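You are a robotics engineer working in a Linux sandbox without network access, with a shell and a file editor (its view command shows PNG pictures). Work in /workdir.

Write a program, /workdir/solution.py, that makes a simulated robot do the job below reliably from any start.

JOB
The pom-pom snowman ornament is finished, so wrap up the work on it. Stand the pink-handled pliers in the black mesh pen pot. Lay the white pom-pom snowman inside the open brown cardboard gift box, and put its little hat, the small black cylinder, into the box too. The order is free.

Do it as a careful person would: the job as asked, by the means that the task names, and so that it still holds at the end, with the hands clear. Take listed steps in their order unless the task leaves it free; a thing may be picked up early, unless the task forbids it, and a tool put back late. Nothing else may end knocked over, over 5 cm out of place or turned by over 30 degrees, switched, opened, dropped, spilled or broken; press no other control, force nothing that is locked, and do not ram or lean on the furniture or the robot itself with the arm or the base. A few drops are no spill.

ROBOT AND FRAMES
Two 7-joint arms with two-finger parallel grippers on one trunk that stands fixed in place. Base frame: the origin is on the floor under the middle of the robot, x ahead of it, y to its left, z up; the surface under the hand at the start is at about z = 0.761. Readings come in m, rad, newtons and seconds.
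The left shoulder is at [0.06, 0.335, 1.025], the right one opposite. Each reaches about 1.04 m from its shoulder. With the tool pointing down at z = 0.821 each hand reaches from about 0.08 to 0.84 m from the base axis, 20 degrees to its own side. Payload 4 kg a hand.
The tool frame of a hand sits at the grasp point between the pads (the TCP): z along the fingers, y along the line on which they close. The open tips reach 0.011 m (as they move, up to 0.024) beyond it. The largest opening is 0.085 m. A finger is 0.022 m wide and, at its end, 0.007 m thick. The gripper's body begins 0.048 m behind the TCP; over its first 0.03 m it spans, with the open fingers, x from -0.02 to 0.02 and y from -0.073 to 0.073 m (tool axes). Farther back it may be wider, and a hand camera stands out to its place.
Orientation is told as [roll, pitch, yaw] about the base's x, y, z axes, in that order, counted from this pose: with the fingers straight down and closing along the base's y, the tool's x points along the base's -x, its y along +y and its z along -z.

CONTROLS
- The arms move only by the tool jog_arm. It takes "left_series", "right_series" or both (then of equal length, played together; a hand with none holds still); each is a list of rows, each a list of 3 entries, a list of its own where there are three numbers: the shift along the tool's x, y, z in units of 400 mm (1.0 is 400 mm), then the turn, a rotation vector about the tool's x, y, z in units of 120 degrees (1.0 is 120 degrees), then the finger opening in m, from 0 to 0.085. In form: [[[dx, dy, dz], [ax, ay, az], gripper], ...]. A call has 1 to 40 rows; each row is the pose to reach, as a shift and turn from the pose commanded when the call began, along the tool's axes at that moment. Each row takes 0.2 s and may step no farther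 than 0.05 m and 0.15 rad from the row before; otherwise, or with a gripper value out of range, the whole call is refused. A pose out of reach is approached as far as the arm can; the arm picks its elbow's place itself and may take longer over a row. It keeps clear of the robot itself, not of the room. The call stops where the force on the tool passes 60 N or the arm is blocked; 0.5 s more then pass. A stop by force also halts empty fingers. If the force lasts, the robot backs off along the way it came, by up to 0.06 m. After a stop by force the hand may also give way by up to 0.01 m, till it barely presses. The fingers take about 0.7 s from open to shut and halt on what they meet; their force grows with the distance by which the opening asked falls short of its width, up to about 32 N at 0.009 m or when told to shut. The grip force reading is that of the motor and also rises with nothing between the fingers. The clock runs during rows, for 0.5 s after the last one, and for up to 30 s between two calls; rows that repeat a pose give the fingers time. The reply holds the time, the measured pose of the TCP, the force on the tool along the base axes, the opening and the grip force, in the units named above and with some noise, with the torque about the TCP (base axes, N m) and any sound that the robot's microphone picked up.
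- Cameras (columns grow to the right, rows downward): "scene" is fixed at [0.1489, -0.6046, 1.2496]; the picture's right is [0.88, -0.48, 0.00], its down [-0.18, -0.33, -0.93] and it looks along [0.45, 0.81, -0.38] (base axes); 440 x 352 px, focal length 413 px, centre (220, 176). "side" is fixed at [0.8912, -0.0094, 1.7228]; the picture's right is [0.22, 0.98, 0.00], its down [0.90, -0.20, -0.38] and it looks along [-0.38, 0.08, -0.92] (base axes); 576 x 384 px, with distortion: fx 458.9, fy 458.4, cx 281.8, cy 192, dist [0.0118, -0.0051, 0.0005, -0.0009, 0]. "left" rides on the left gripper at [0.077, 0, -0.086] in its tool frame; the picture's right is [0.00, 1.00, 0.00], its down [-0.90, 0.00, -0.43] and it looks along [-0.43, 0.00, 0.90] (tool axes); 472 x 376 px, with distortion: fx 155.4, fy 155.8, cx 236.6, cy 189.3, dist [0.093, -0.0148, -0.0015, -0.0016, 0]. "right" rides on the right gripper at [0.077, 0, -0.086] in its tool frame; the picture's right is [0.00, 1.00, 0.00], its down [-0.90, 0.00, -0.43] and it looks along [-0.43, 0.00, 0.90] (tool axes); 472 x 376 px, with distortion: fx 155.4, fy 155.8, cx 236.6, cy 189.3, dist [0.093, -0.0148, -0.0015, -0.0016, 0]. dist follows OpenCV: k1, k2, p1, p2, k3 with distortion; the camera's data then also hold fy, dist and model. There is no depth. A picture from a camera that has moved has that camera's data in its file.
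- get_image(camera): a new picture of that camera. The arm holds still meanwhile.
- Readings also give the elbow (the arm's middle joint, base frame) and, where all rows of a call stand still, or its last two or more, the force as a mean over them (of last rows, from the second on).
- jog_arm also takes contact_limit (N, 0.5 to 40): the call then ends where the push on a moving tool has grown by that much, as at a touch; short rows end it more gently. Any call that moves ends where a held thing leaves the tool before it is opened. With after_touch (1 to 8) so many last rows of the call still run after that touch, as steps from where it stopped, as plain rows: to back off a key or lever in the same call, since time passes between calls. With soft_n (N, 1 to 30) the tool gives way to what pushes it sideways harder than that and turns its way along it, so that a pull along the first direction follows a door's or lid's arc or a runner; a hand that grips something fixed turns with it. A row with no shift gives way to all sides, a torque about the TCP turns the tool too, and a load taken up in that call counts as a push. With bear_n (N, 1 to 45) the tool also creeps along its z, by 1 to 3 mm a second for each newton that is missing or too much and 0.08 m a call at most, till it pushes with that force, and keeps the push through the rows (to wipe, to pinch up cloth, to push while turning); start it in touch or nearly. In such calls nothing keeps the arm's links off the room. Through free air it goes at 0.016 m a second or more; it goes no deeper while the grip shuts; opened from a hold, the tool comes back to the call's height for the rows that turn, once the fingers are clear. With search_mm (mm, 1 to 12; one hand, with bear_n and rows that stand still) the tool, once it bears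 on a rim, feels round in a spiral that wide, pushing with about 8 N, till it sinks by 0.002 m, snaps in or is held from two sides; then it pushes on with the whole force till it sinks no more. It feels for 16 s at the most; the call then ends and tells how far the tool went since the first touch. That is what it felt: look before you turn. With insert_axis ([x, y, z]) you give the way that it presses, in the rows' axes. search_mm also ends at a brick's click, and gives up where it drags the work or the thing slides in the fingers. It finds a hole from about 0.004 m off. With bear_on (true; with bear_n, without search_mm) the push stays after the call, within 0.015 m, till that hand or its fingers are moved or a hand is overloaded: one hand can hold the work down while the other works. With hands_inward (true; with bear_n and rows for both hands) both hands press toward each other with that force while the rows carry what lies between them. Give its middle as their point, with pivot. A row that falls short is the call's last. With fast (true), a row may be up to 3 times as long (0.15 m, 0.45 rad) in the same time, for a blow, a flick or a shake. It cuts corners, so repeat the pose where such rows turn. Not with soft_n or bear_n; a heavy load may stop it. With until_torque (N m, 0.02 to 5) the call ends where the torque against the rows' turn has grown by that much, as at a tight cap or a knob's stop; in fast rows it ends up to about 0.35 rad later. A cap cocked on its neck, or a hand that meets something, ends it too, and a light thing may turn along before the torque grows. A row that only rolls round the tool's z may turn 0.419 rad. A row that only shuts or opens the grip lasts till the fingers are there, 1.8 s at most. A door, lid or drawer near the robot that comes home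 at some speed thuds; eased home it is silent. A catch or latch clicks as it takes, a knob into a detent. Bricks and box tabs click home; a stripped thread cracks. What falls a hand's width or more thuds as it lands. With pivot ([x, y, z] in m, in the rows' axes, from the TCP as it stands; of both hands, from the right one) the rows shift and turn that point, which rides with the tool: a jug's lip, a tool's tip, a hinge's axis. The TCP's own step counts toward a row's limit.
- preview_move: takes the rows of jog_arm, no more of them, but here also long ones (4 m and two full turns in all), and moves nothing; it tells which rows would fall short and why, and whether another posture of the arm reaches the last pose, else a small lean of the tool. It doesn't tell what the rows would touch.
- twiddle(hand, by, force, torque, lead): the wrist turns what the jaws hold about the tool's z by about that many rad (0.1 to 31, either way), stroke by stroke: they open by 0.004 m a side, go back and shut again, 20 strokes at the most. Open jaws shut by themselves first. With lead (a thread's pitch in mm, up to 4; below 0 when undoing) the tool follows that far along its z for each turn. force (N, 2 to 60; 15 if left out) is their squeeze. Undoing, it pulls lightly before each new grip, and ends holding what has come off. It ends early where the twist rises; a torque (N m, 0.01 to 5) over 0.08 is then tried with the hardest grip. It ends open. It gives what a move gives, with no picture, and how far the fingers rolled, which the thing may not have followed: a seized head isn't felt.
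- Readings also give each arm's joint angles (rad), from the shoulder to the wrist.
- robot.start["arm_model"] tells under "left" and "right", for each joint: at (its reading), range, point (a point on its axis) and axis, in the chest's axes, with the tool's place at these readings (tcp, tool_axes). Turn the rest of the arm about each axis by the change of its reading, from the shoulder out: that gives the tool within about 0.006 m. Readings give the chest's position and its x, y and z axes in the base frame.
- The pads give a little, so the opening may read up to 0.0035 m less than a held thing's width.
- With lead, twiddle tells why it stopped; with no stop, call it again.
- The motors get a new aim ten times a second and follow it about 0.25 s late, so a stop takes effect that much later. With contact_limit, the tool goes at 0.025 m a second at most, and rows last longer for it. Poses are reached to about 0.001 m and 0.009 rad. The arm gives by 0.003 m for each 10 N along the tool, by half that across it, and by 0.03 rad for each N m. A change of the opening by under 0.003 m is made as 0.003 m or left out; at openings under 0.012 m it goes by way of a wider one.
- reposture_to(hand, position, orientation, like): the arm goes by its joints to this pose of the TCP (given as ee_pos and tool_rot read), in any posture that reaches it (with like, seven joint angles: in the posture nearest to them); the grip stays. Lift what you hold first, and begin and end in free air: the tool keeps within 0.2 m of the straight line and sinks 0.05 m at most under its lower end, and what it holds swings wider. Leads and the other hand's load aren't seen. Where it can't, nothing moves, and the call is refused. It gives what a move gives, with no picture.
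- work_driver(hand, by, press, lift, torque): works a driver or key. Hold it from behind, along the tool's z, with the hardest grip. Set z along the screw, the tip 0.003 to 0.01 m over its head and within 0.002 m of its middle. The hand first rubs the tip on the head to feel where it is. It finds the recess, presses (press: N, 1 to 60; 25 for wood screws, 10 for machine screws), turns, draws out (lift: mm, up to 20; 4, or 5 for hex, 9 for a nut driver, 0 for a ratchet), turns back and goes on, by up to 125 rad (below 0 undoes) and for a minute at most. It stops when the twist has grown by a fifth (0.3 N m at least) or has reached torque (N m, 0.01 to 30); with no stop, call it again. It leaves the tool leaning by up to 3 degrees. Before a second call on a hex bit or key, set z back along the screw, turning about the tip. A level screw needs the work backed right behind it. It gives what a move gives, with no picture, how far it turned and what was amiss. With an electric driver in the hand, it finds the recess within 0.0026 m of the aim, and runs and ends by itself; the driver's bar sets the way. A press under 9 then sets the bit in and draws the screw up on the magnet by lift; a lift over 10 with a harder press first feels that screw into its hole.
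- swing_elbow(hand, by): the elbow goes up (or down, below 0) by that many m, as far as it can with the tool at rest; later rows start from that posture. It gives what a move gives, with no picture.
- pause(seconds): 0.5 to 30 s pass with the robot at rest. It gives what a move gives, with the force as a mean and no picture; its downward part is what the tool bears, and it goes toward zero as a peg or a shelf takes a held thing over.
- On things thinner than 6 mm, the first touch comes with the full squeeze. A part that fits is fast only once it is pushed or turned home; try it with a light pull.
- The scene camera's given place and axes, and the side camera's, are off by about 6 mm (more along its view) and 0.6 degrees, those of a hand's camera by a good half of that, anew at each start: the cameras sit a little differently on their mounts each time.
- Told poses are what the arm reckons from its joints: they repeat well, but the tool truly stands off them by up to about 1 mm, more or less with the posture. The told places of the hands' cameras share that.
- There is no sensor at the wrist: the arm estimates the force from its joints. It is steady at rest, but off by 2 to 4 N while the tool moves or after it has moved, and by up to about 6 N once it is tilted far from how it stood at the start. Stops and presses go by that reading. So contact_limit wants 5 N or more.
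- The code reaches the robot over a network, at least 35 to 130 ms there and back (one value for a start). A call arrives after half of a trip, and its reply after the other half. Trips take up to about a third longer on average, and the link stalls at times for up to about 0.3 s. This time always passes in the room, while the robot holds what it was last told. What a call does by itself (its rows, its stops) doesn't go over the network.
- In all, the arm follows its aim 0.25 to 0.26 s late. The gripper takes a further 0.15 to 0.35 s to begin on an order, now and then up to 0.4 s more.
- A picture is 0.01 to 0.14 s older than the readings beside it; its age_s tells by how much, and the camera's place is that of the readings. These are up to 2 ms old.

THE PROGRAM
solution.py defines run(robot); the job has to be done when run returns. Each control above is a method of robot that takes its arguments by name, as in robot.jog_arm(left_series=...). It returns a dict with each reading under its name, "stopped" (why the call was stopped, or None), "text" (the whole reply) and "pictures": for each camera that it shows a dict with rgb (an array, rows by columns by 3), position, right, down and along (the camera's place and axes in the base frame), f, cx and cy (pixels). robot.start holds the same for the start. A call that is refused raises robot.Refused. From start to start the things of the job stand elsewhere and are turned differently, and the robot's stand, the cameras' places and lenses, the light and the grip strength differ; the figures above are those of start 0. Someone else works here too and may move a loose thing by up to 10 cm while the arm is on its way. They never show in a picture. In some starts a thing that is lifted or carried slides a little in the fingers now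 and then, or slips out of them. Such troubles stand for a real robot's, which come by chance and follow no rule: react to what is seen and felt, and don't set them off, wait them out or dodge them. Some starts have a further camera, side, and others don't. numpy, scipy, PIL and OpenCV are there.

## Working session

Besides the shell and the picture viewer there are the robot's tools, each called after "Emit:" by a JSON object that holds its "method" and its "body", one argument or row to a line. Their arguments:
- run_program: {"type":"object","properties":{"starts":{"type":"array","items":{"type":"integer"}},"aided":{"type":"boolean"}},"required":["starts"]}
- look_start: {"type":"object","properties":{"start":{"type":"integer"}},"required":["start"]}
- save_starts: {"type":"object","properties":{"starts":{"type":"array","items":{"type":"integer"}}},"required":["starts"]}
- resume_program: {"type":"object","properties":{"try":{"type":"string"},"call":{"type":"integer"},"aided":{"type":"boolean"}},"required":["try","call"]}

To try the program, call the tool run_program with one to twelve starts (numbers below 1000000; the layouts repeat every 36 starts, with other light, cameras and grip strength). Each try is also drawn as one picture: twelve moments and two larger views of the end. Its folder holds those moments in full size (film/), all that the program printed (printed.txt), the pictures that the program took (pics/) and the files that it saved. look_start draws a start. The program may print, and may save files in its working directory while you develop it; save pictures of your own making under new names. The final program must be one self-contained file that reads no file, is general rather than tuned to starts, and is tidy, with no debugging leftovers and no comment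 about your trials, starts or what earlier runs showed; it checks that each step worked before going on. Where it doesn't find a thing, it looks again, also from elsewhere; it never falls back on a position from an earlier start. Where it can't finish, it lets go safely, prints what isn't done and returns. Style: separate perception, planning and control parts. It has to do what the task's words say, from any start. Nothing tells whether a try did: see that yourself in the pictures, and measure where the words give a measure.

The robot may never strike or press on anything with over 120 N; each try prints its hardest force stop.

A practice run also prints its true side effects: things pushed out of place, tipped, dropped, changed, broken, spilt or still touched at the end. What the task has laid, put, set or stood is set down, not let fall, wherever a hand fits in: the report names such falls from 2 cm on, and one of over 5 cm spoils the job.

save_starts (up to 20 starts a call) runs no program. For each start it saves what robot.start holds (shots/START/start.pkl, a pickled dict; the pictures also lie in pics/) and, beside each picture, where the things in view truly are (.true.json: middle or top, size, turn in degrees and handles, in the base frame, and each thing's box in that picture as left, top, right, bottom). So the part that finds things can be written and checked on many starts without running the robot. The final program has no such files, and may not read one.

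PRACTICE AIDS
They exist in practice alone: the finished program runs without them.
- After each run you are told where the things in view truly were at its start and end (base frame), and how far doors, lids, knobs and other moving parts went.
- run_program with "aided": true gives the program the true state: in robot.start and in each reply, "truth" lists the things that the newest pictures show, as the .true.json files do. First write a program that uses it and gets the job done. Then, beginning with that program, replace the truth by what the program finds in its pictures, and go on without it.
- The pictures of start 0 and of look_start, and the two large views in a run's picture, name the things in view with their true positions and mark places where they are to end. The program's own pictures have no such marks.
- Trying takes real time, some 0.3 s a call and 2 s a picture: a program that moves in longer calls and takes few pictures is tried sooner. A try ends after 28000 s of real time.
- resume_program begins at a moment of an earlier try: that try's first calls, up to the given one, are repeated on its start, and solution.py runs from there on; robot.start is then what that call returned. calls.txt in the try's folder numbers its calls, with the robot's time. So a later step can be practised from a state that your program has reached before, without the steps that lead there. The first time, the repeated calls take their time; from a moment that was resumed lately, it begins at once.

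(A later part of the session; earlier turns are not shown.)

```bash
cd /workdir && cat src/30_planning.py
```

```text
# ======================================================================================
# Planning
# ======================================================================================

class Terrain:
    """How much room there is around points over a part of the table."""

    STEP = 0.003
    AMPLE = 0.015

    def __init__(self, scene, centre, without=(), reach=0.20):
        self.grid = Grid.around(centre, reach, reach / 100)
        heights, self.clutter, self.bare = scene.heights(self.grid, without)
        layers = [np.uint8(heights > z) for z in np.arange(TABLE_Z, SAFE_Z + 0.02, self.STEP)]
        inside, outside = ([cv2.distanceTransform(layer ^ flip, cv2.DIST_L2, 5) for layer in layers] for flip in (0, 1))
        self.rooms = np.minimum(np.subtract(outside, inside) * self.grid.cell - self.grid.cell / 2, self.AMPLE)

    def room(self, points):
        """For each set of points, their least level distance from anything that stands about as high."""
        layers = np.clip((points[..., 2] - TABLE_Z) // self.STEP - 1, 0, len(self.rooms) - 1).astype(int)
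        return self.rooms[(layers, *self.grid.index(points))].min(axis=-1)

    def crowding(self, points):
        """A cost that grows as the room shrinks."""
        room = self.room(points)
        return np.where(room > -0.002, ((self.AMPLE - room) / 0.005) ** 2, np.inf)

    def litter(self, points):
        """For each set of points, the share that lies over thin clutter."""
        return self.clutter[self.grid.index(points)].mean(axis=-1)

    def is_bare(self, points):
        """For each set of points, whether all lie over the bare table."""
        return self.bare[self.grid.index(points)].all(axis=-1)


@dataclass(frozen=True)
class Grip:
    """One way of holding a thing: the openings, and how far the fingertips pass the point held."""
    ready: float
    shut: float
    held: float
    release: float
    depth: float
    widths: tuple       # the readings that go with a sound hold


HAT_GRIP = Grip(ready=0.048, shut=0.012, held=0.023, release=0.032, depth=0.002, widths=(0.017, 0.034))
BODY_GRIP = Grip(ready=0.066, shut=0.022, held=0.022, release=0.058, depth=0.008, widths=(0.015, 0.050))
HEAD_GRIP = Grip(ready=0.056, shut=0.016, held=0.016, release=0.048, depth=0.007, widths=(0.010, 0.042))
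HANDLES_GRIP = Grip(ready=0.070, shut=0.036, held=0.053, release=0.072, depth=0.0045, widths=(0.042, 0.060))
TIGHT_HANDLES_GRIP = replace(HANDLES_GRIP, ready=0.063)
JOINT_GRIP = Grip(ready=0.040, shut=0.006, held=0.020, release=0.040, depth=0.0045, widths=(0.013, 0.030))


@dataclass
class Grasp:
    side: str
    grip: Grip
    in_hand: np.ndarray     # the thing's pose in the tool frame

    def tool(self, pose):
        """The tool pose that goes with a pose of the thing."""
        return pose @ np.linalg.inv(self.in_hand)


def fingertips(opening):
    half = opening / 2
    return cuboid((-0.011, 0.011), (-half - 0.007, -half, half, half + 0.007), (tip_reach(opening),))


def off_the_table(tools, grip):
    """Tool poses, raised as far as the fingertips need to clear the table."""
    tips = np.r_[fingertips(grip.ready), fingertips(grip.held)]
    return raised(tools, np.maximum(TABLE_Z + 0.001 - lowest(tools, tips), 0))


def pinch(points, rotations, grip):
    """Tool poses that have points between the pads."""
    return off_the_table(frame(points, rotations) @ frame((grip.depth - tip_reach(grip.held)) * UP), grip)


def hat_grasps(pose):
    yaw, pitch, roll = combinations(np.arange(0, 360, 15), np.arange(-48, 49, 8), (-8, 0, 8)).T * DEG
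    yield (HAT_GRIP, pinch(pose[:3, 3], hand_down(yaw, pitch, roll), HAT_GRIP),
           (pitch / (25 * DEG)) ** 2 + (roll / (6 * DEG)) ** 2)


def snowman_grasps(pose):
    for grip, centre, widest, cost in zip((BODY_GRIP, HEAD_GRIP), carry(pose, BALL_CENTRES), (40, 30), (0, 5)):
        way, skew, pitch, roll = combinations((0, 180), np.arange(-widest, widest + 1, 10),
                                              np.arange(-48, 49, 8), (-20, -10, 0, 10, 20)).T * DEG
        yield (grip, pinch(centre, hand_down(heading(pose[:3, 0]) + way + skew, pitch, roll), grip),
               cost + (skew / (35 * DEG)) ** 2 + (pitch / (25 * DEG)) ** 2 + (roll / (15 * DEG)) ** 2)


def pliers_grasps(pose):
    """Across both handles, best with the camera on the side away from the jaws; or across the joint."""
    face_up = pose @ frame(rotation=turn([np.pi * (pose[2, 2] < 0), 0, 0]))
    for grip, best, offsets, cost in ((HANDLES_GRIP, 0.113, np.arange(-0.018, 0.023, 0.005), 0),
                                      (TIGHT_HANDLES_GRIP, 0.113, np.arange(-0.018, 0.023, 0.005), 2),
                                      (JOINT_GRIP, 0.036, (-0.005, 0.0), 0)):
        offset, way, skew, slope = combinations(offsets, (1, -1), np.array([-8, 0, 8]) * DEG,
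                                                np.arange(-35, 36, 7) * DEG).T
        rotations = face_up[:3, :3] @ hand_down(np.arccos(-way) + skew, -way * slope)
        yield (grip, pinch(carry(pose, np.outer(best + offset, [-1, 0, 0])), rotations, grip),
               cost + ((offset + 0.018 * slope) / 0.012) ** 2 + (skew / (6 * DEG)) ** 2 + 4 * (way < 0)
               + (slope / (20 * DEG)) ** 2 + (slope / (30 * DEG)) ** 6)


GRASPS = {"hat": hat_grasps, "snowman": snowman_grasps, "pliers": pliers_grasps}


def strain(model, tools, rise=0.075):
    """A cost for poses near the arm's limits; the hand has to come straight down onto them over some height."""
    stretch = np.maximum(model.stretch(tools), model.stretch(raised(tools, rise)))
    twist, flex, roll = np.abs([model.wrist_angles(raised(tools, height)) for height in (0.0, 0.16)]).max(axis=0)
    crossing = -np.sign(model.shoulder[1]) * tools[..., 1, 3]
    cost = (ramp(stretch, 0.69, 0.73) + 3 * ramp(stretch, 0.38, 0.27) + ramp(roll, 2.3, 3.0)
            + 4 * ramp(twist, 0.9, 1.5) + 4 * ramp(crossing, 0.0, 0.5))
    return np.where((stretch < model.STRETCH) & (stretch > 0.27) & (roll < 2.88) & (flex < 1.95), cost, np.inf)


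def pick_costs(terrain, tools, grip):
    """How near the hand comes to other things on the way in and while it shuts."""
    swept = np.concatenate([hand_points(opening, 0.007) for opening in np.linspace(grip.ready, grip.held, 3)])
    span = np.linspace(grip.held / 2, grip.ready / 2 + 0.007, 8)
    floor = cuboid(np.linspace(-0.012, 0.012, 9), np.r_[-span, span], (tip_reach(grip.held),))
    low_tips = lowest(tools, fingertips(grip.held)) < TABLE_Z + 0.008
    return terrain.crowding(carry(tools, swept)) + 25 * low_tips * terrain.litter(carry(tools, floor))


def cheapest_reachable(model, tools, costs):
    """The cost and pose of the best of some poses for which the arm has a posture."""
    for k in np.argsort(costs)[:12]:
        if np.isfinite(costs[k]) and model.solve(tools[k]) is not None:
            return costs[k], tools[k]
    return np.inf, None


class BoxSetDowns:
    """Ways to set the hat or the snowman down on the floor of the box."""

    INNER = BOX_SIZE[:2] / 2 - BOX_WALL
    MARGIN = 0.005
    FALL = 0.013        # the most that a thing may sink when it is let go

    def __init__(self, scene, name):
        self.name, self.box, kind = name, scene.poses["box"], KINDS[name]
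        self.terrain = Terrain(scene, self.box[:3, 3], without=(name, "box"))
        self.neighbour = next((carry(np.linalg.inv(self.box) @ scene.poses[other], KINDS[other].points)
                               for other in ("hat", "snowman") if other != name and scene.is_stowed(other)), None)
        rolls = (-14, -7, 0, 7, 14) if name == "hat" else (-30, -20, -10, 0, 10, 20, 30)
        yaw, pitch, roll, gap = (combinations(np.arange(0, 360, 10), (-14, -7, 0, 7, 14), rolls, (0, 4, 8, 11))
                                 * [DEG, DEG, DEG, 0.001]).T
        poses = frame(rotation=yaw_pitch_roll(yaw, pitch, roll))
        poses = raised(poses, BOX_FLOOR + 0.001 + gap - lowest(poses, kind.points))
        fall = carry(poses, kind.points.mean(axis=0, keepdims=True))[:, 0, 2] - BOX_FLOOR - kind.rest
        costs = (fall / 0.008) ** 2 + (pitch / (20 * DEG)) ** 2 + (roll / (max(rolls) * DEG)) ** 2
        self.poses, self.costs = poses[fall < self.FALL], costs[fall < self.FALL]

    def _bounds(self, points):
        """Between which places a set of points can be shifted in the box without touching a wall."""
        deep = (points[..., 2] < BOX_SIZE[2] + 0.002)[..., None]
        return (-self.INNER - np.where(deep, points[..., :2], np.inf).min(axis=1),
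                self.INNER - np.where(deep, points[..., :2], -np.inf).max(axis=1))

    def _place_costs(self, poses):
        """The hat goes toward a corner, so that the snowman finds room beside it."""
        if self.name == "hat":
            centres, radii = poses[:, None, :3, 3], HAT_RADIUS
            costs = (self.INNER - HAT_RADIUS - np.abs(centres[:, 0, :2])) @ [1 / 0.02, 1 / 0.003]
        else:
            centres, radii, costs = carry(poses, BALL_CENTRES), BALL_RADII, 0
        if self.neighbour is None:
            return costs + np.zeros(len(poses))
        outline = cv2.convexHull(np.float32(self.neighbour[:, :2]))[::2, 0]
        gaps = np.linalg.norm(centres[:, :, None, :2] - outline, axis=-1).min(axis=-1) - radii
        return costs + np.maximum(0.002 - gaps, 0).sum(axis=-1) / 0.003

    def best(self, model, grasp):
        near = model.stretch(self.box @ grasp.tool(self.poses)) < model.STRETCH + 0.02
        poses, costs = self.poses[near], self.costs[near]
        hand = hand_points(grasp.grip.release, 0.012)
        outline = np.r_[carry(np.linalg.inv(grasp.in_hand), hand), KINDS[self.name].points[::2]]
        low, high = self._bounds(carry(np.float32(poses), np.float32(outline)))
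        slack = np.minimum((high - low) / 2, self.MARGIN)
        costs += (((self.MARGIN - slack) / 0.002) ** 2).sum(axis=1)
        keep = [k for k in np.argsort(costs)[:600] if slack[k].min() > -0.001]
        if not keep:
            return np.inf, None
        shares = combinations((0.5, 0, 1), (0.5, 0, 1))[:, None]
        spots = (low + slack)[keep] * (1 - shares) + (high - slack)[keep] * shares
        poses = shifted(poses[keep], np.dstack([spots, np.zeros(spots.shape[:2])])).reshape(-1, 4, 4)
        tools = self.box @ grasp.tool(poses)
        costs = (costs[keep] + 0.2 * np.abs(shares - 0.5).sum(axis=-1)).ravel()
        costs += self._place_costs(poses) + strain(model, tools)
        keep = np.argsort(costs)[:150]
        return cheapest_reachable(model, tools[keep], costs[keep] + self.terrain.crowding(carry(tools[keep], hand)))


def face_to_hand(poses, grasp):
    """Poses of the pliers, turned over if they were lying on their other face when they were taken."""
    return poses @ frame(rotation=turn([np.pi * (grasp.in_hand[2, 2] > 0), 0, 0]))


class PotSetDowns:
    """Ways to stand the pliers in the pot: jaws on its floor, handles leaning a little away from the hand."""

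    def __init__(self, scene, name):
        pot = scene.poses["pot"][:3, 3]
        self.terrain = Terrain(scene, pot, without=(name,), reach=0.36)
        toward, slant, drop = combinations(np.arange(0, 360, 10) * DEG, np.array([0, 6, 11]) * DEG,
                                           (0.0, 0.005, 0.010)).T
        self.poses = frame(pot + np.outer(POT_FLOOR + 0.001 + drop, UP),
                           yaw_pitch_roll(toward + np.pi, np.pi / 2 - slant, 0))
        self.costs = ((slant - 6 * DEG) / (5 * DEG)) ** 2 + (drop / 0.006) ** 2

    def best(self, model, grasp):
        if grasp.grip == JOINT_GRIP:
            return np.inf, None
        tools = grasp.tool(face_to_hand(self.poses, grasp))
        sideways = wrap(heading(tools[:, :3, 2]) - heading(tools[:, :3, 3] - model.shoulder))
        costs = self.costs + (sideways / (45 * DEG)) ** 2 + strain(model, tools, rise=0.12)
        costs += self.terrain.crowding(carry(tools, hand_points(grasp.grip.release, 0.007)))
        return cheapest_reachable(model, tools, costs)


class TableSetDowns:
    """Ways to lay a thing down on a free part of the table, from where it is easy to take on to its container."""

    def __init__(self, scene, name):
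        kind, container = KINDS[name], scene.poses[CONTAINERS[name]][:3, 3]
        self.name, here = name, carry(scene.poses[name], kind.middle)
        self.terrain = Terrain(scene, here, without=(name,), reach=0.36)
        steps = np.arange(-0.24, 0.25, 0.03)
        x, y, yaw = combinations(steps, steps, np.arange(0, 360, 30) * DEG).T
        places = np.c_[here[0] + x, here[1] + y, np.full(len(x), TABLE_Z + kind.rest + 0.002)]
        poses = frame(places, yaw_pitch_roll(yaw, 0, 0)) @ frame(-kind.middle * [1, 1, 0])
        model = min(scene.models.values(), key=lambda model: np.linalg.norm(model.shoulder - container))
        grip, tools, costs = next(GRASPS[name](frame()))
        onward = poses @ tools[np.argmin(costs)]
        below = carry(poses, kind.points[::8])
        costs = (np.hypot(x, y) / 0.1 + 3 * strain(model, onward) + self.terrain.crowding(below)
                 + self.terrain.crowding(carry(onward, 1.15 * hand_points(grip.ready, 0.012))))
        usable = np.isfinite(costs) & self.terrain.is_bare(below) & (self.terrain.litter(below) == 0)
        self.poses, self.costs = poses[usable], costs[usable]

    def best(self, model, grasp):
        tools = off_the_table(grasp.tool(face_to_hand(self.poses, grasp)), grasp.grip)
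        hand = hand_points(grasp.grip.ready, 0.012)
        return cheapest_reachable(model, tools,
                                  self.costs + strain(model, tools) + self.terrain.crowding(carry(tools, hand)))


SET_DOWNS = {"box": BoxSetDowns, "pot": PotSetDowns}


def plan_grasp(scene, name, sides, set_downs):
    """The grasp that is best for picking a thing up and setting it down again, or None."""
    pose = scene.poses[name]
    terrain = Terrain(scene, carry(pose, KINDS[name].middle), without=(name,))
    options = []
    for grip, tools, costs in GRASPS[name](pose):
        costs = costs + pick_costs(terrain, tools, grip)
        for side in sides:
            totals = costs + strain(scene.models[side], tools)
            options += [(totals[k], side, grip, tools[k]) for k in np.flatnonzero(np.isfinite(totals))]
    best, best_cost, easiest, tried = None, np.inf, np.inf, set()
    for cost, side, grip, tool in sorted(options, key=lambda option: option[0]):
        grasp = Grasp(side, grip, np.linalg.inv(tool) @ pose)
        alike = (side, grip, *grasp.in_hand[:3, 2:].round(3).ravel() + 0.0)
        if best and (cost + easiest > best_cost + 1.5 or len(tried) > 30):
            break
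        if alike in tried or scene.models[side].solve(tool) is None:
            continue
        tried.add(alike)
        set_down_cost = set_downs.best(scene.models[side], grasp)[0]
        easiest = min(easiest, set_down_cost)
        if cost + set_down_cost < best_cost:
            best, best_cost = grasp, cost + set_down_cost
            best.info = cost, set_down_cost, len(tried)
    return best


def over(model, tool, outline, height=SAFE_Z):
    """The pose straight over a tool pose at which hand and load are above a height."""
    return model.within_reach(raised(tool, max(height - lowest(tool, outline), 0)))


def lookout(model, tool, outline):
    """A pose on the way to a set-down from which the hand's camera sees the container past the load."""
    ahead = heading(tool[:3, 2])
    excess = np.arccos(np.clip(-tool[2, 2], -1, 1)) - 40 * DEG
    if excess > 10 * DEG:
        tipped = over(model, frame(tool[:3, 3] - 0.12 * level(ahead), lean(-excess, ahead) @ tool[:3, :3]),
                      outline, SAFE_Z + 0.01)
        if model.solve(tipped) is not None:
            return tipped
    return over(model, tool, outline, SAFE_Z + 0.02)


def park_pose(model, work):
    """Where an idle hand is out of the other's way and out of the cameras' sight."""
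    side = np.sign(model.shoulder[1])
    place = np.array([0.38, side * np.clip(side * work[1] + 0.45, 0.2, 0.48), 1.34])
    return frame(place, hand_down(heading(place - model.shoulder), 35 * DEG))


def survey_poses(model, centre):
    """Two viewpoints from which a hand's camera sees the table around a place."""
    side, ahead = np.sign(model.shoulder[1]), heading(centre - model.shoulder)
    foot = model.shoulder * [1, 1, 0]
    return [frame(foot + 0.52 * level(ahead + side * 15 * DEG) + 1.05 * UP,
                  lean(15 * DEG, ahead - side * 45 * DEG) @ hand_down(ahead - side * 90 * DEG)),
            frame(foot + 0.66 * level(ahead) + 1.02 * UP, hand_down(ahead, 35 * DEG))]


def close_viewpoints(model, centre):
    """Viewpoints around a place, for what the survey leaves hidden."""
    ahead = heading(centre - model.shoulder)
    for forward, across, facing in ((-0.08, 0.0, 0), (0.0, 0.16, -90), (0.0, -0.16, 90), (-0.26, 0.0, 0), (0.10, 0.0, 0)):
        place = (centre + forward * level(ahead) + across * level(ahead + np.pi / 2)) * [1, 1, 0] + 1.0 * UP
        poses = [frame(place, lean(tilt * DEG, ahead) @ hand_down(ahead + facing * DEG)) for tilt in range(0, 50, 10)]
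        yield next((pose for pose in poses if model.stretch(pose) < model.STRETCH), model.within_reach(poses[-1]))
```

```bash
cd /workdir && cat src/40_control.py src/50_job.py dev/hooks.py
```

```text
# ======================================================================================
# Control
# ======================================================================================

class Setback(Exception):
    """A step did not go as planned; the scene has to be looked at anew."""


class DeadEnd(Setback):
    """The same step cannot simply be tried again."""


class Rig:
    """The robot, its two arms and its latest readings."""

    def __init__(self, robot):
        self.robot, self.readings = robot, robot.start
        self.arms = {side: Arm(self, side) for side in SIDES}
        self.fixed_cameras = [name for name in robot.start["pictures"] if name not in SIDES]

    def call(self, control, **arguments):
        try:
            reply = getattr(self.robot, control)(**arguments)
        except self.robot.Refused as refusal:
            raise Setback(f"{control} was refused ({refusal})") from refusal
        if "left_ee_pos" in reply:
            self.readings = reply
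        return reply

    def picture(self, camera):
        return self.call("get_image", camera=camera)["pictures"][camera]


class Arm:
    """Motions of one arm and its gripper."""

    ROWS_A_CALL = 40
    TOUCH_FORCE = 6.0
    HOLD_FORCE = 0.8

    def __init__(self, rig, side):
        self.rig, self.side = rig, side
        self.model = Kinematics(rig.readings, side)
        self.opening = 0.085

    def read(self, name):
        return self.rig.readings[f"{self.side}_{name}"]

    @property
    def pose(self):
        return tool_pose(self.rig.readings, self.side)

    def _series(self, path):
        inverse = np.linalg.inv(self.pose)
        steps = [inverse @ pose for pose in path]
        return {self.side + "_series": [
            [(step[:3, 3] / 0.4).tolist(), (turn_vector(step[:3, :3]) / (120 * DEG)).tolist(),
             float(self.opening)] for step in steps]}

    def _follow(self, path, **options):
        """Runs along closely spaced poses; tells why it stopped early, if it did."""
        while path:
            here = self.pose
            leg = list(itertools.takewhile(lambda pose: gap_between(here, pose)[1] < 3.0,
                                           path[:self.ROWS_A_CALL]))
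            if not leg:
                return "the hand is far from its path"
            stopped = self.rig.call("jog_arm", **self._series(leg), **options)["stopped"]
            if stopped:
                return stopped
            path = path[len(leg):]
        return None

    def _line(self, goal, step):
        start = self.pose
        distance, angle = gap_between(start, goal)
        swing = turn_vector(start[:3, :3].T @ goal[:3, :3])
        count = int(max(1, np.ceil(distance / step), np.ceil(angle / (3 * step))))
        return [frame(start[:3, 3] + t * (goal[:3, 3] - start[:3, 3]), start[:3, :3] @ turn(t * swing))
                for t in np.arange(1, count + 1) / count]

    def _arc(self, goal, joints, outline, step):
        """The way on which all joints turn evenly, with hand and load kept from sagging."""
        start, now = self.pose, np.array(self.read("joint angles"))
        shares = np.linspace(0, 1, 201)
        poses = [self.model.chain(now + t * (joints - now))[0] for t in shares]
        first, last = start[:3, 3] - poses[0][:3, 3], goal[:3, 3] - poses[-1][:3, 3]
        floor = min(lowest(start, outline), lowest(goal, outline))
        poses = [over(self.model, shifted(pose, first + t * (last - first)), outline, floor)
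                 for t, pose in zip(shares, poses)]
        gaps = np.array([gap_between(a, b) for a, b in zip(poses, poses[1:])])
        progress = np.cumsum(np.maximum(gaps[:, 0] / step, gaps[:, 1] / (3 * step)))
        marks = np.linspace(0, progress[-1], int(np.ceil(progress[-1])) + 1)[1:-1]
        return [poses[i] for i in np.searchsorted(progress, marks) + 1] + [goal]

    def near(self, goal, distance=0.006, angle=2 * DEG):
        off, turned = gap_between(self.pose, goal)
        return off < distance and turned < angle

    def move(self, goal, step=0.03):
        """A straight move through free air."""
        stopped = self._follow(self._line(goal, step))
        if stopped or not self.near(goal):
            raise Setback(f"the {self.side} hand did not get through ({stopped or 'out of reach'})")

    def feel(self, goal):
        """A slow straight move that ends at a touch; tells how far short of the goal it ended."""
        self._follow(self._line(goal, 0.02), contact_limit=self.TOUCH_FORCE)
        return gap_between(self.pose, goal)[0]

    def travel(self, goal, outline, step=0.04):
        """A long move through free air, to the arm's usual posture for the goal."""
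        joints = self.model.solve(goal)
        if joints is None:
            raise Setback(f"the {self.side} arm cannot reach its goal")
        stopped = self._follow(self._arc(goal, joints, outline, step))
        if stopped or not self.near(goal):
            raise Setback(f"the {self.side} hand did not get through ({stopped or 'out of reach'})")

    def grip(self, opening):
        self.opening = opening
        self._follow([self.pose])

    def holds(self, widths):
        """Whether the fingers press on something about this wide."""
        return self.read("grasp_force") > self.HOLD_FORCE and widths[0] < self.read("grip_width") < widths[1]



# ======================================================================================
# The job
# ======================================================================================

class Job:
    """Stows the things one after the other, checks each step, and begins it anew after a setback."""

    ATTEMPTS = 9
    MIDDLE = np.array([0.65, 0.10, TABLE_Z])    # of the part of the table that the arms reach

    def __init__(self, robot):
        self.rig = Rig(robot)
        self.scene = Scene(robot.start["pictures"], {side: arm.model for side, arm in self.rig.arms.items()})
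        self.scene.add(robot.start["pictures"], robot.start)
        self.arm = None         # the arm at work
        self.parked = set()
        self.grasp = None       # how the load was taken
        self.origin = None      # the tool pose at which it was taken

    # ---- moving about ----

    @property
    def centre(self):
        return self.scene.poses["box"][:3, 3] if "box" in self.scene.poses else self.MIDDLE

    def outline(self, arm):
        """Points of a hand and its load in the tool frame."""
        points, load = hand_points(arm.opening, 0.012), self.scene.load
        if load and load.side == arm.side:
            points = np.r_[points, carry(load.in_hand, KINDS[load.name].points)]
        return points

    def over(self, tool, height=SAFE_Z):
        return over(self.arm.model, tool, self.outline(self.arm), height)

    def rise(self):
        """Lifts the hand at work straight up, clear of everything."""
        goal = self.over(self.arm.pose)
        if goal[2, 3] > self.arm.pose[2, 3] + 0.004:
            self.arm.move(goal, step=0.02)

    def travel(self, goal):
        self.rise()
        self.arm.travel(goal, self.outline(self.arm))

    def use(self, side):
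        """Puts one arm to work and parks the other."""
        for other in set(SIDES) - {side} - self.parked:
            self.arm = self.rig.arms[other]
            self.travel(park_pose(self.arm.model, self.centre))
            self.parked.add(other)
        self.arm = self.rig.arms[side]
        self.parked.discard(side)

    # ---- looking ----

    def look(self, everywhere=False):
        """Looks with the hand at work, and with the fixed cameras too; gives the things that have moved."""
        cameras = [self.arm.side] + (self.rig.fixed_cameras if everywhere else [])
        views = self.scene.add({camera: self.rig.picture(camera) for camera in cameras}, self.rig.readings)
        return self.scene.review(views)

    def check(self, name=None, everywhere=False):
        """Looks whether a thing is still in its place, and the load still in the hand."""
        if name in self.look(everywhere):
            raise Setback(f"the {name} is no longer where it was")
        load = self.scene.load
        if load and not (load.seen and self.arm.holds(self.grasp.grip.widths)):
            raise Setback(f"the {load.name} is no longer in the hand as it was")

    def sides_near(self, place, distance=0.85):
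        distances = {side: np.linalg.norm((place - arm.model.shoulder)[:2]) for side, arm in self.rig.arms.items()}
        return [side for side in SIDES if distances[side] <= max(distance, min(distances.values()))]

    def look_from(self, side, viewpoint, everywhere=False):
        """Takes a look from a viewpoint, or from as near to it as the hand gets."""
        try:
            self.use(side)
            self.travel(self.over(viewpoint))
        except Setback:
            if self.scene.load:
                raise
        self.look(everywhere)

    def survey(self):
        self.scene.search("box")
        for side in self.sides_near(self.centre):
            first, second = survey_poses(self.scene.models[side], self.centre)
            self.look_from(side, first)
            self.look_from(side, second, everywhere=True)
        for name in KINDS:
            self.scene.search(name)

    def viewpoints(self, name):
        """Ever more places from which to look for a thing, with the hand to use."""
        last_place = self.scene.last_places.get(name, self.centre)
        for place in [last_place] + [self.MIDDLE + [0, y, 0] for y in (0.0, -0.3, 0.3, 0.6)]:
            near = self.sides_near(place, 0.75)
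            side = self.arm.side if self.scene.load or self.arm.side in near else near[0]
            model = self.scene.models[side]
            close = list(close_viewpoints(model, place)) if place is last_place else []
            for viewpoint in close + survey_poses(model, place):
                yield side, viewpoint

    def locate(self, *names):
        """Makes sure that the poses of some things are known."""
        viewpoints = {name: self.viewpoints(name) for name in names}
        while missing := [name for name in names if name not in self.scene.poses and not self.scene.search(name)]:
            side, viewpoint = next(viewpoints[missing[0]], (None, None))
            if side is None:
                raise DeadEnd(f"the {missing[0]} was not found")
            self.look_from(side, viewpoint, everywhere=True)

    # ---- picking up ----

    def choose_grasp(self, name, sides):
        container = CONTAINERS[name]
        self.locate(container, name)
        grasp = plan_grasp(self.scene, name, sides, SET_DOWNS[container](self.scene, name))
        if grasp is None:
            raise DeadEnd(f"no way was found to take the {name} to the {container}")
        return grasp

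    def pick(self, name):
        scene = self.scene
        grasp = self.choose_grasp(name, SIDES)
        self.use(grasp.side)
        arm = self.arm
        arm.opening = grasp.grip.ready
        self.travel(self.over(grasp.tool(scene.poses[name]), SAFE_Z + 0.04))
        self.check(name)
        scene.doubt(name)
        grasp = self.choose_grasp(name, [arm.side])
        arm.opening = grasp.grip.ready

        def goal():
            return off_the_table(grasp.tool(scene.poses[name]), grasp.grip)

        self.travel(self.over(goal()))
        self.check(name)
        arm.move(raised(goal(), 0.06), step=0.02)
        self.check(name)
        arm.move(raised(goal(), 0.055))
        if arm.feel(goal()) > 0.005:
            raise Setback(f"the hand met something on its way down to the {name}")
        self.check(name)
        arm.grip(grasp.grip.shut)
        if not arm.holds(grasp.grip.widths):
            arm.grip(grasp.grip.ready)
            scene.forget(name)
            raise Setback(f"the fingers did not close on the {name}")
        self.grasp, self.origin = grasp, arm.pose
        scene.take(name, arm.side, grasp.in_hand)
        self.rise()
        self.check()

    # ---- setting down ----

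    def choose_set_down(self):
        """The tool pose for letting go, in the container's frame."""
        load = self.scene.load
        container = CONTAINERS[load.name]
        self.locate(container)
        grasp = Grasp(load.side, self.grasp.grip, load.in_hand)
        tool = SET_DOWNS[container](self.scene, load.name).best(self.arm.model, grasp)[1]
        if tool is None:
            raise DeadEnd(f"no way was found to put the {load.name} into the {container}")
        return np.linalg.inv(self.scene.poses[container]) @ tool

    def place(self):
        scene, arm, name = self.scene, self.arm, self.scene.load.name
        container = CONTAINERS[name]
        spot = self.choose_set_down()

        def goal():
            return scene.poses[container] @ spot

        outward = level(heading(goal()[:3, 2])) * (container == "pot")
        self.travel(self.over(shifted(goal(), -0.13 * outward), SAFE_Z + 0.02))
        self.check(container, everywhere=True)
        spot = self.choose_set_down()
        self.travel(self.over(goal()))
        self.check(container, everywhere=container == "pot")
        rim = carry(scene.poses[container], KINDS[container].points)[:, 2].max()
        entry = self.over(goal(), rim + 0.012)
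        arm.move(entry, step=0.02)
        self.check(container)
        arm.move(self.over(goal(), rim + 0.010))
        if arm.feel(self.over(goal(), rim - 0.025)) > 0.005:
            raise Setback(f"the {name} met the rim of the {container}")
        self.check(container, everywhere=container == "pot")
        if arm.feel(goal()) > 0.012:
            raise Setback(f"the {name} met something in the {container}")
        self.check(container, everywhere=container == "pot")
        self.let_go(self.grasp.grip.release)
        if container == "pot":
            arm.move(arm.pose @ frame(-0.10 * UP), step=0.015)
        self.rise()
        self.look(everywhere=True)

    def let_go(self, opening):
        self.arm.grip(opening)
        self.scene.part_with(self.arm.pose)

    def put_back(self):
        """Sets the load down where it was taken."""
        self.travel(self.over(self.origin))
        self.arm.feel(self.origin)
        self.let_go(self.grasp.grip.ready)
        self.rise()

    # ---- the whole ----

    def recover(self, give_back):
        """After a setback: gets the hand clear, and puts back a load that it is not sure of."""
        scene = self.scene
        if scene.load and not self.arm.holds((0, 0.085)):
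            scene.part_with(self.arm.pose)
        self.rise()
        self.look(everywhere=True)
        if scene.load and (give_back or not scene.load.seen or not self.arm.holds(self.grasp.grip.widths)):
            self.put_back()
            self.look(everywhere=True)

    def is_stowed(self, name):
        self.locate(CONTAINERS[name], name)
        return self.scene.is_stowed(name)

    def stow(self, name):
        """Gets one thing into its container; tells whether it is there."""
        setbacks = []
        while len(setbacks) < self.ATTEMPTS and sum(isinstance(setback, DeadEnd) for setback in setbacks) < 3:
            try:
                if setbacks:
                    self.recover(give_back=isinstance(setbacks[-1], DeadEnd))
                if not self.scene.load:
                    if self.is_stowed(name):
                        return True
                    self.pick(name)
                self.place()
                if self.is_stowed(name):
                    return True
                raise Setback(f"it did not end up in the {CONTAINERS[name]}")
            except Setback as setback:
                print(f"Setback with the {name}: {setback}.")
                setbacks.append(setback)
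        self.clear_hand()
        return False

    def clear_hand(self):
        """Leaves the hand empty and clear of everything."""
        for _ in range(3):
            try:
                return self.recover(give_back=True)
            except Setback as setback:
                print(f"Setback while clearing the hand: {setback}.")

    def run(self):
        self.survey()
        stowed = {name: self.stow(name) for name in CONTAINERS}
        if stowed["snowman"]:
            self.scene.forget("snowman", hints=[self.scene.poses[name] for name in ["snowman"] if name in self.scene.poses])
            self.look_from(*next(self.viewpoints("snowman")), everywhere=True)
            stowed["snowman"] = self.stow("snowman")
        for name in CONTAINERS:
            print(f"{'Done' if stowed[name] else 'Not done'}: the {name} into the {CONTAINERS[name]}.")


def run(robot):
    Job(robot).run()

# ---- development only ----
import pickle as _pk, copy as _copy, time as _time, traceback as _tb, sys as _sys
_LOG=[]; _TRUTH={}; _F=open('calls.log','w'); _STATE={'t':0}
_NAMES={'box':'gift box','pot':'pen pot','pliers':'cutting pliers','snowman':'pom-pom snowman','hat':'toy hat crown'}
def _w(*a): print(*a,file=_F,flush=True)
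def _r(a,n=0): return np.round(np.array(a,float),n).tolist() if n else np.rint(np.array(a,float)).astype(int).tolist()
def _note(reply):
    for t in reply.get('truth') or []:
        if ('top' in t and t['name']=='gift box') or t['name']=='pipe cleaner': continue
        _TRUTH[t['name']]={k:v for k,v in t.items() if k!='box'}
def _who():
    return '/'.join(f.name for f in _tb.extract_stack() if f.name in('survey','locate','pick','place','recover','put_back','use','rise','let_go','final_check','relay','stow_all'))
_call=Rig.call
def _logged(self,control,**a):
    r=_call(self,control,**a); _note(r)
    if control!='get_image':
        h=a.get('hand') or ('left' if 'left_series' in a else 'right'); _STATE['t']=r['t']
        _w('%.0f'%r['t'],_who(),h[0],len(a.get(h+'_series',[])),'G' if 'contact_limit' in a else '',_r(np.array(r[h+'_ee_pos'])*1e3),_r(np.array(r[h+'_tool_rot'])/DEG),'q',_r(r[h+'_joint angles'],1),'F',_r(r[h+'_ft_force']),'w',r[h+'_grip_width'],r[h+'_grasp_force'],r['stopped'] or '',' '.join(l for l in r['text'].split('\n') if 'sound' in l or 'heard' in l or 'short' in l))
    return r
Rig.call=_logged
_add=Scene.add
def _logged_add(self,pictures,readings):
    e=dict(pics={k:dict(v) for k,v in pictures.items()},readings={k:v for k,v in readings.items() if k not in('pictures','truth','text','arm_model')},truth=dict(_TRUTH),tag=_who(),t=_STATE['t'],
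           poses=dict(self.poses),load=self.load and dict(vars(self.load)),since=dict(self.since))
    _LOG.append(e); v=_add(self,pictures,readings); s=''
    if self.load:
        d=self.load.in_hand@np.linalg.inv(e['load']['in_hand'])
        s='load %s seen %s merit %.2f slid %.0f d%s %s'%(self.load.name,self.load.seen,getattr(self.load,'merit',-1),1e3*getattr(self.load,'slid',0),_r((self.load.in_hand-e['load']['in_hand'])[:3,3]*1e3),_r(turn_vector(d[:3,:3])/DEG))
    _w('   look',len(_LOG)-1,list(pictures),s); return v
Scene.add=_logged_add
_confirm=Scene.confirm
def _logged_confirm(self,name,views):
    b=self.poses[name]; s=self.sight(name,views); ok=_confirm(self,name,views); k=KINDS[name]
    if not ok:
        n=fit(k,views,b); _w('      UNCONFIRMED',name,'sight %.2f agree %.2f shift %.0f'%(s,agreement(k,views,n),1e3*displacement(k,b,n)))
    return ok
Scene.confirm=_logged_confirm
_search=Scene.search
def _logged_search(self,name):
    ok=_search(self,name); t=_TRUTH.get(_NAMES[name],{}).get('centre',[0,0,0]); p=self.poses.get(name)
    _w('      search',name,len(self.views_of(name)),'views',(_r(carry(p,KINDS[name].middle)*1e3),'tilt',_r(np.arccos(np.clip(p[2,2],-1,1))/DEG),'agree %.2f'%agreement(STANDING_PLIERS if name=='pliers' and self.is_stowed(name) else KINDS[name],self.views_of(name),p),'stowed' if self.is_stowed(name) else '') if ok else 'NOT FOUND','true',_r(np.array(t)*1e3)); return ok
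Scene.search=_logged_search
_plan=plan_grasp
def plan_grasp(scene,name,*a):
    t=_time.process_time(); g=_plan(scene,name,*a)
    _w('      plan',name,g and (g.side,g.grip.ready,_r(getattr(g,'info',[]),1),'tilt',_r(np.arccos(min(1,-g.tool(scene.poses[name])[2,2]))/DEG)),'%.1fs'%(_time.process_time()-t)); return g
_run=run
def run(robot):
    _note(robot.start)
    try: _run(robot)
    finally:
        _pk.dump(dict(start={k:v for k,v in robot.start.items() if k!='pictures'},log=_LOG),open('log.pkl','wb')); print('t %.0f looks %d cpu %.0f'%(_STATE['t'],len(_LOG),_time.process_time()))
```

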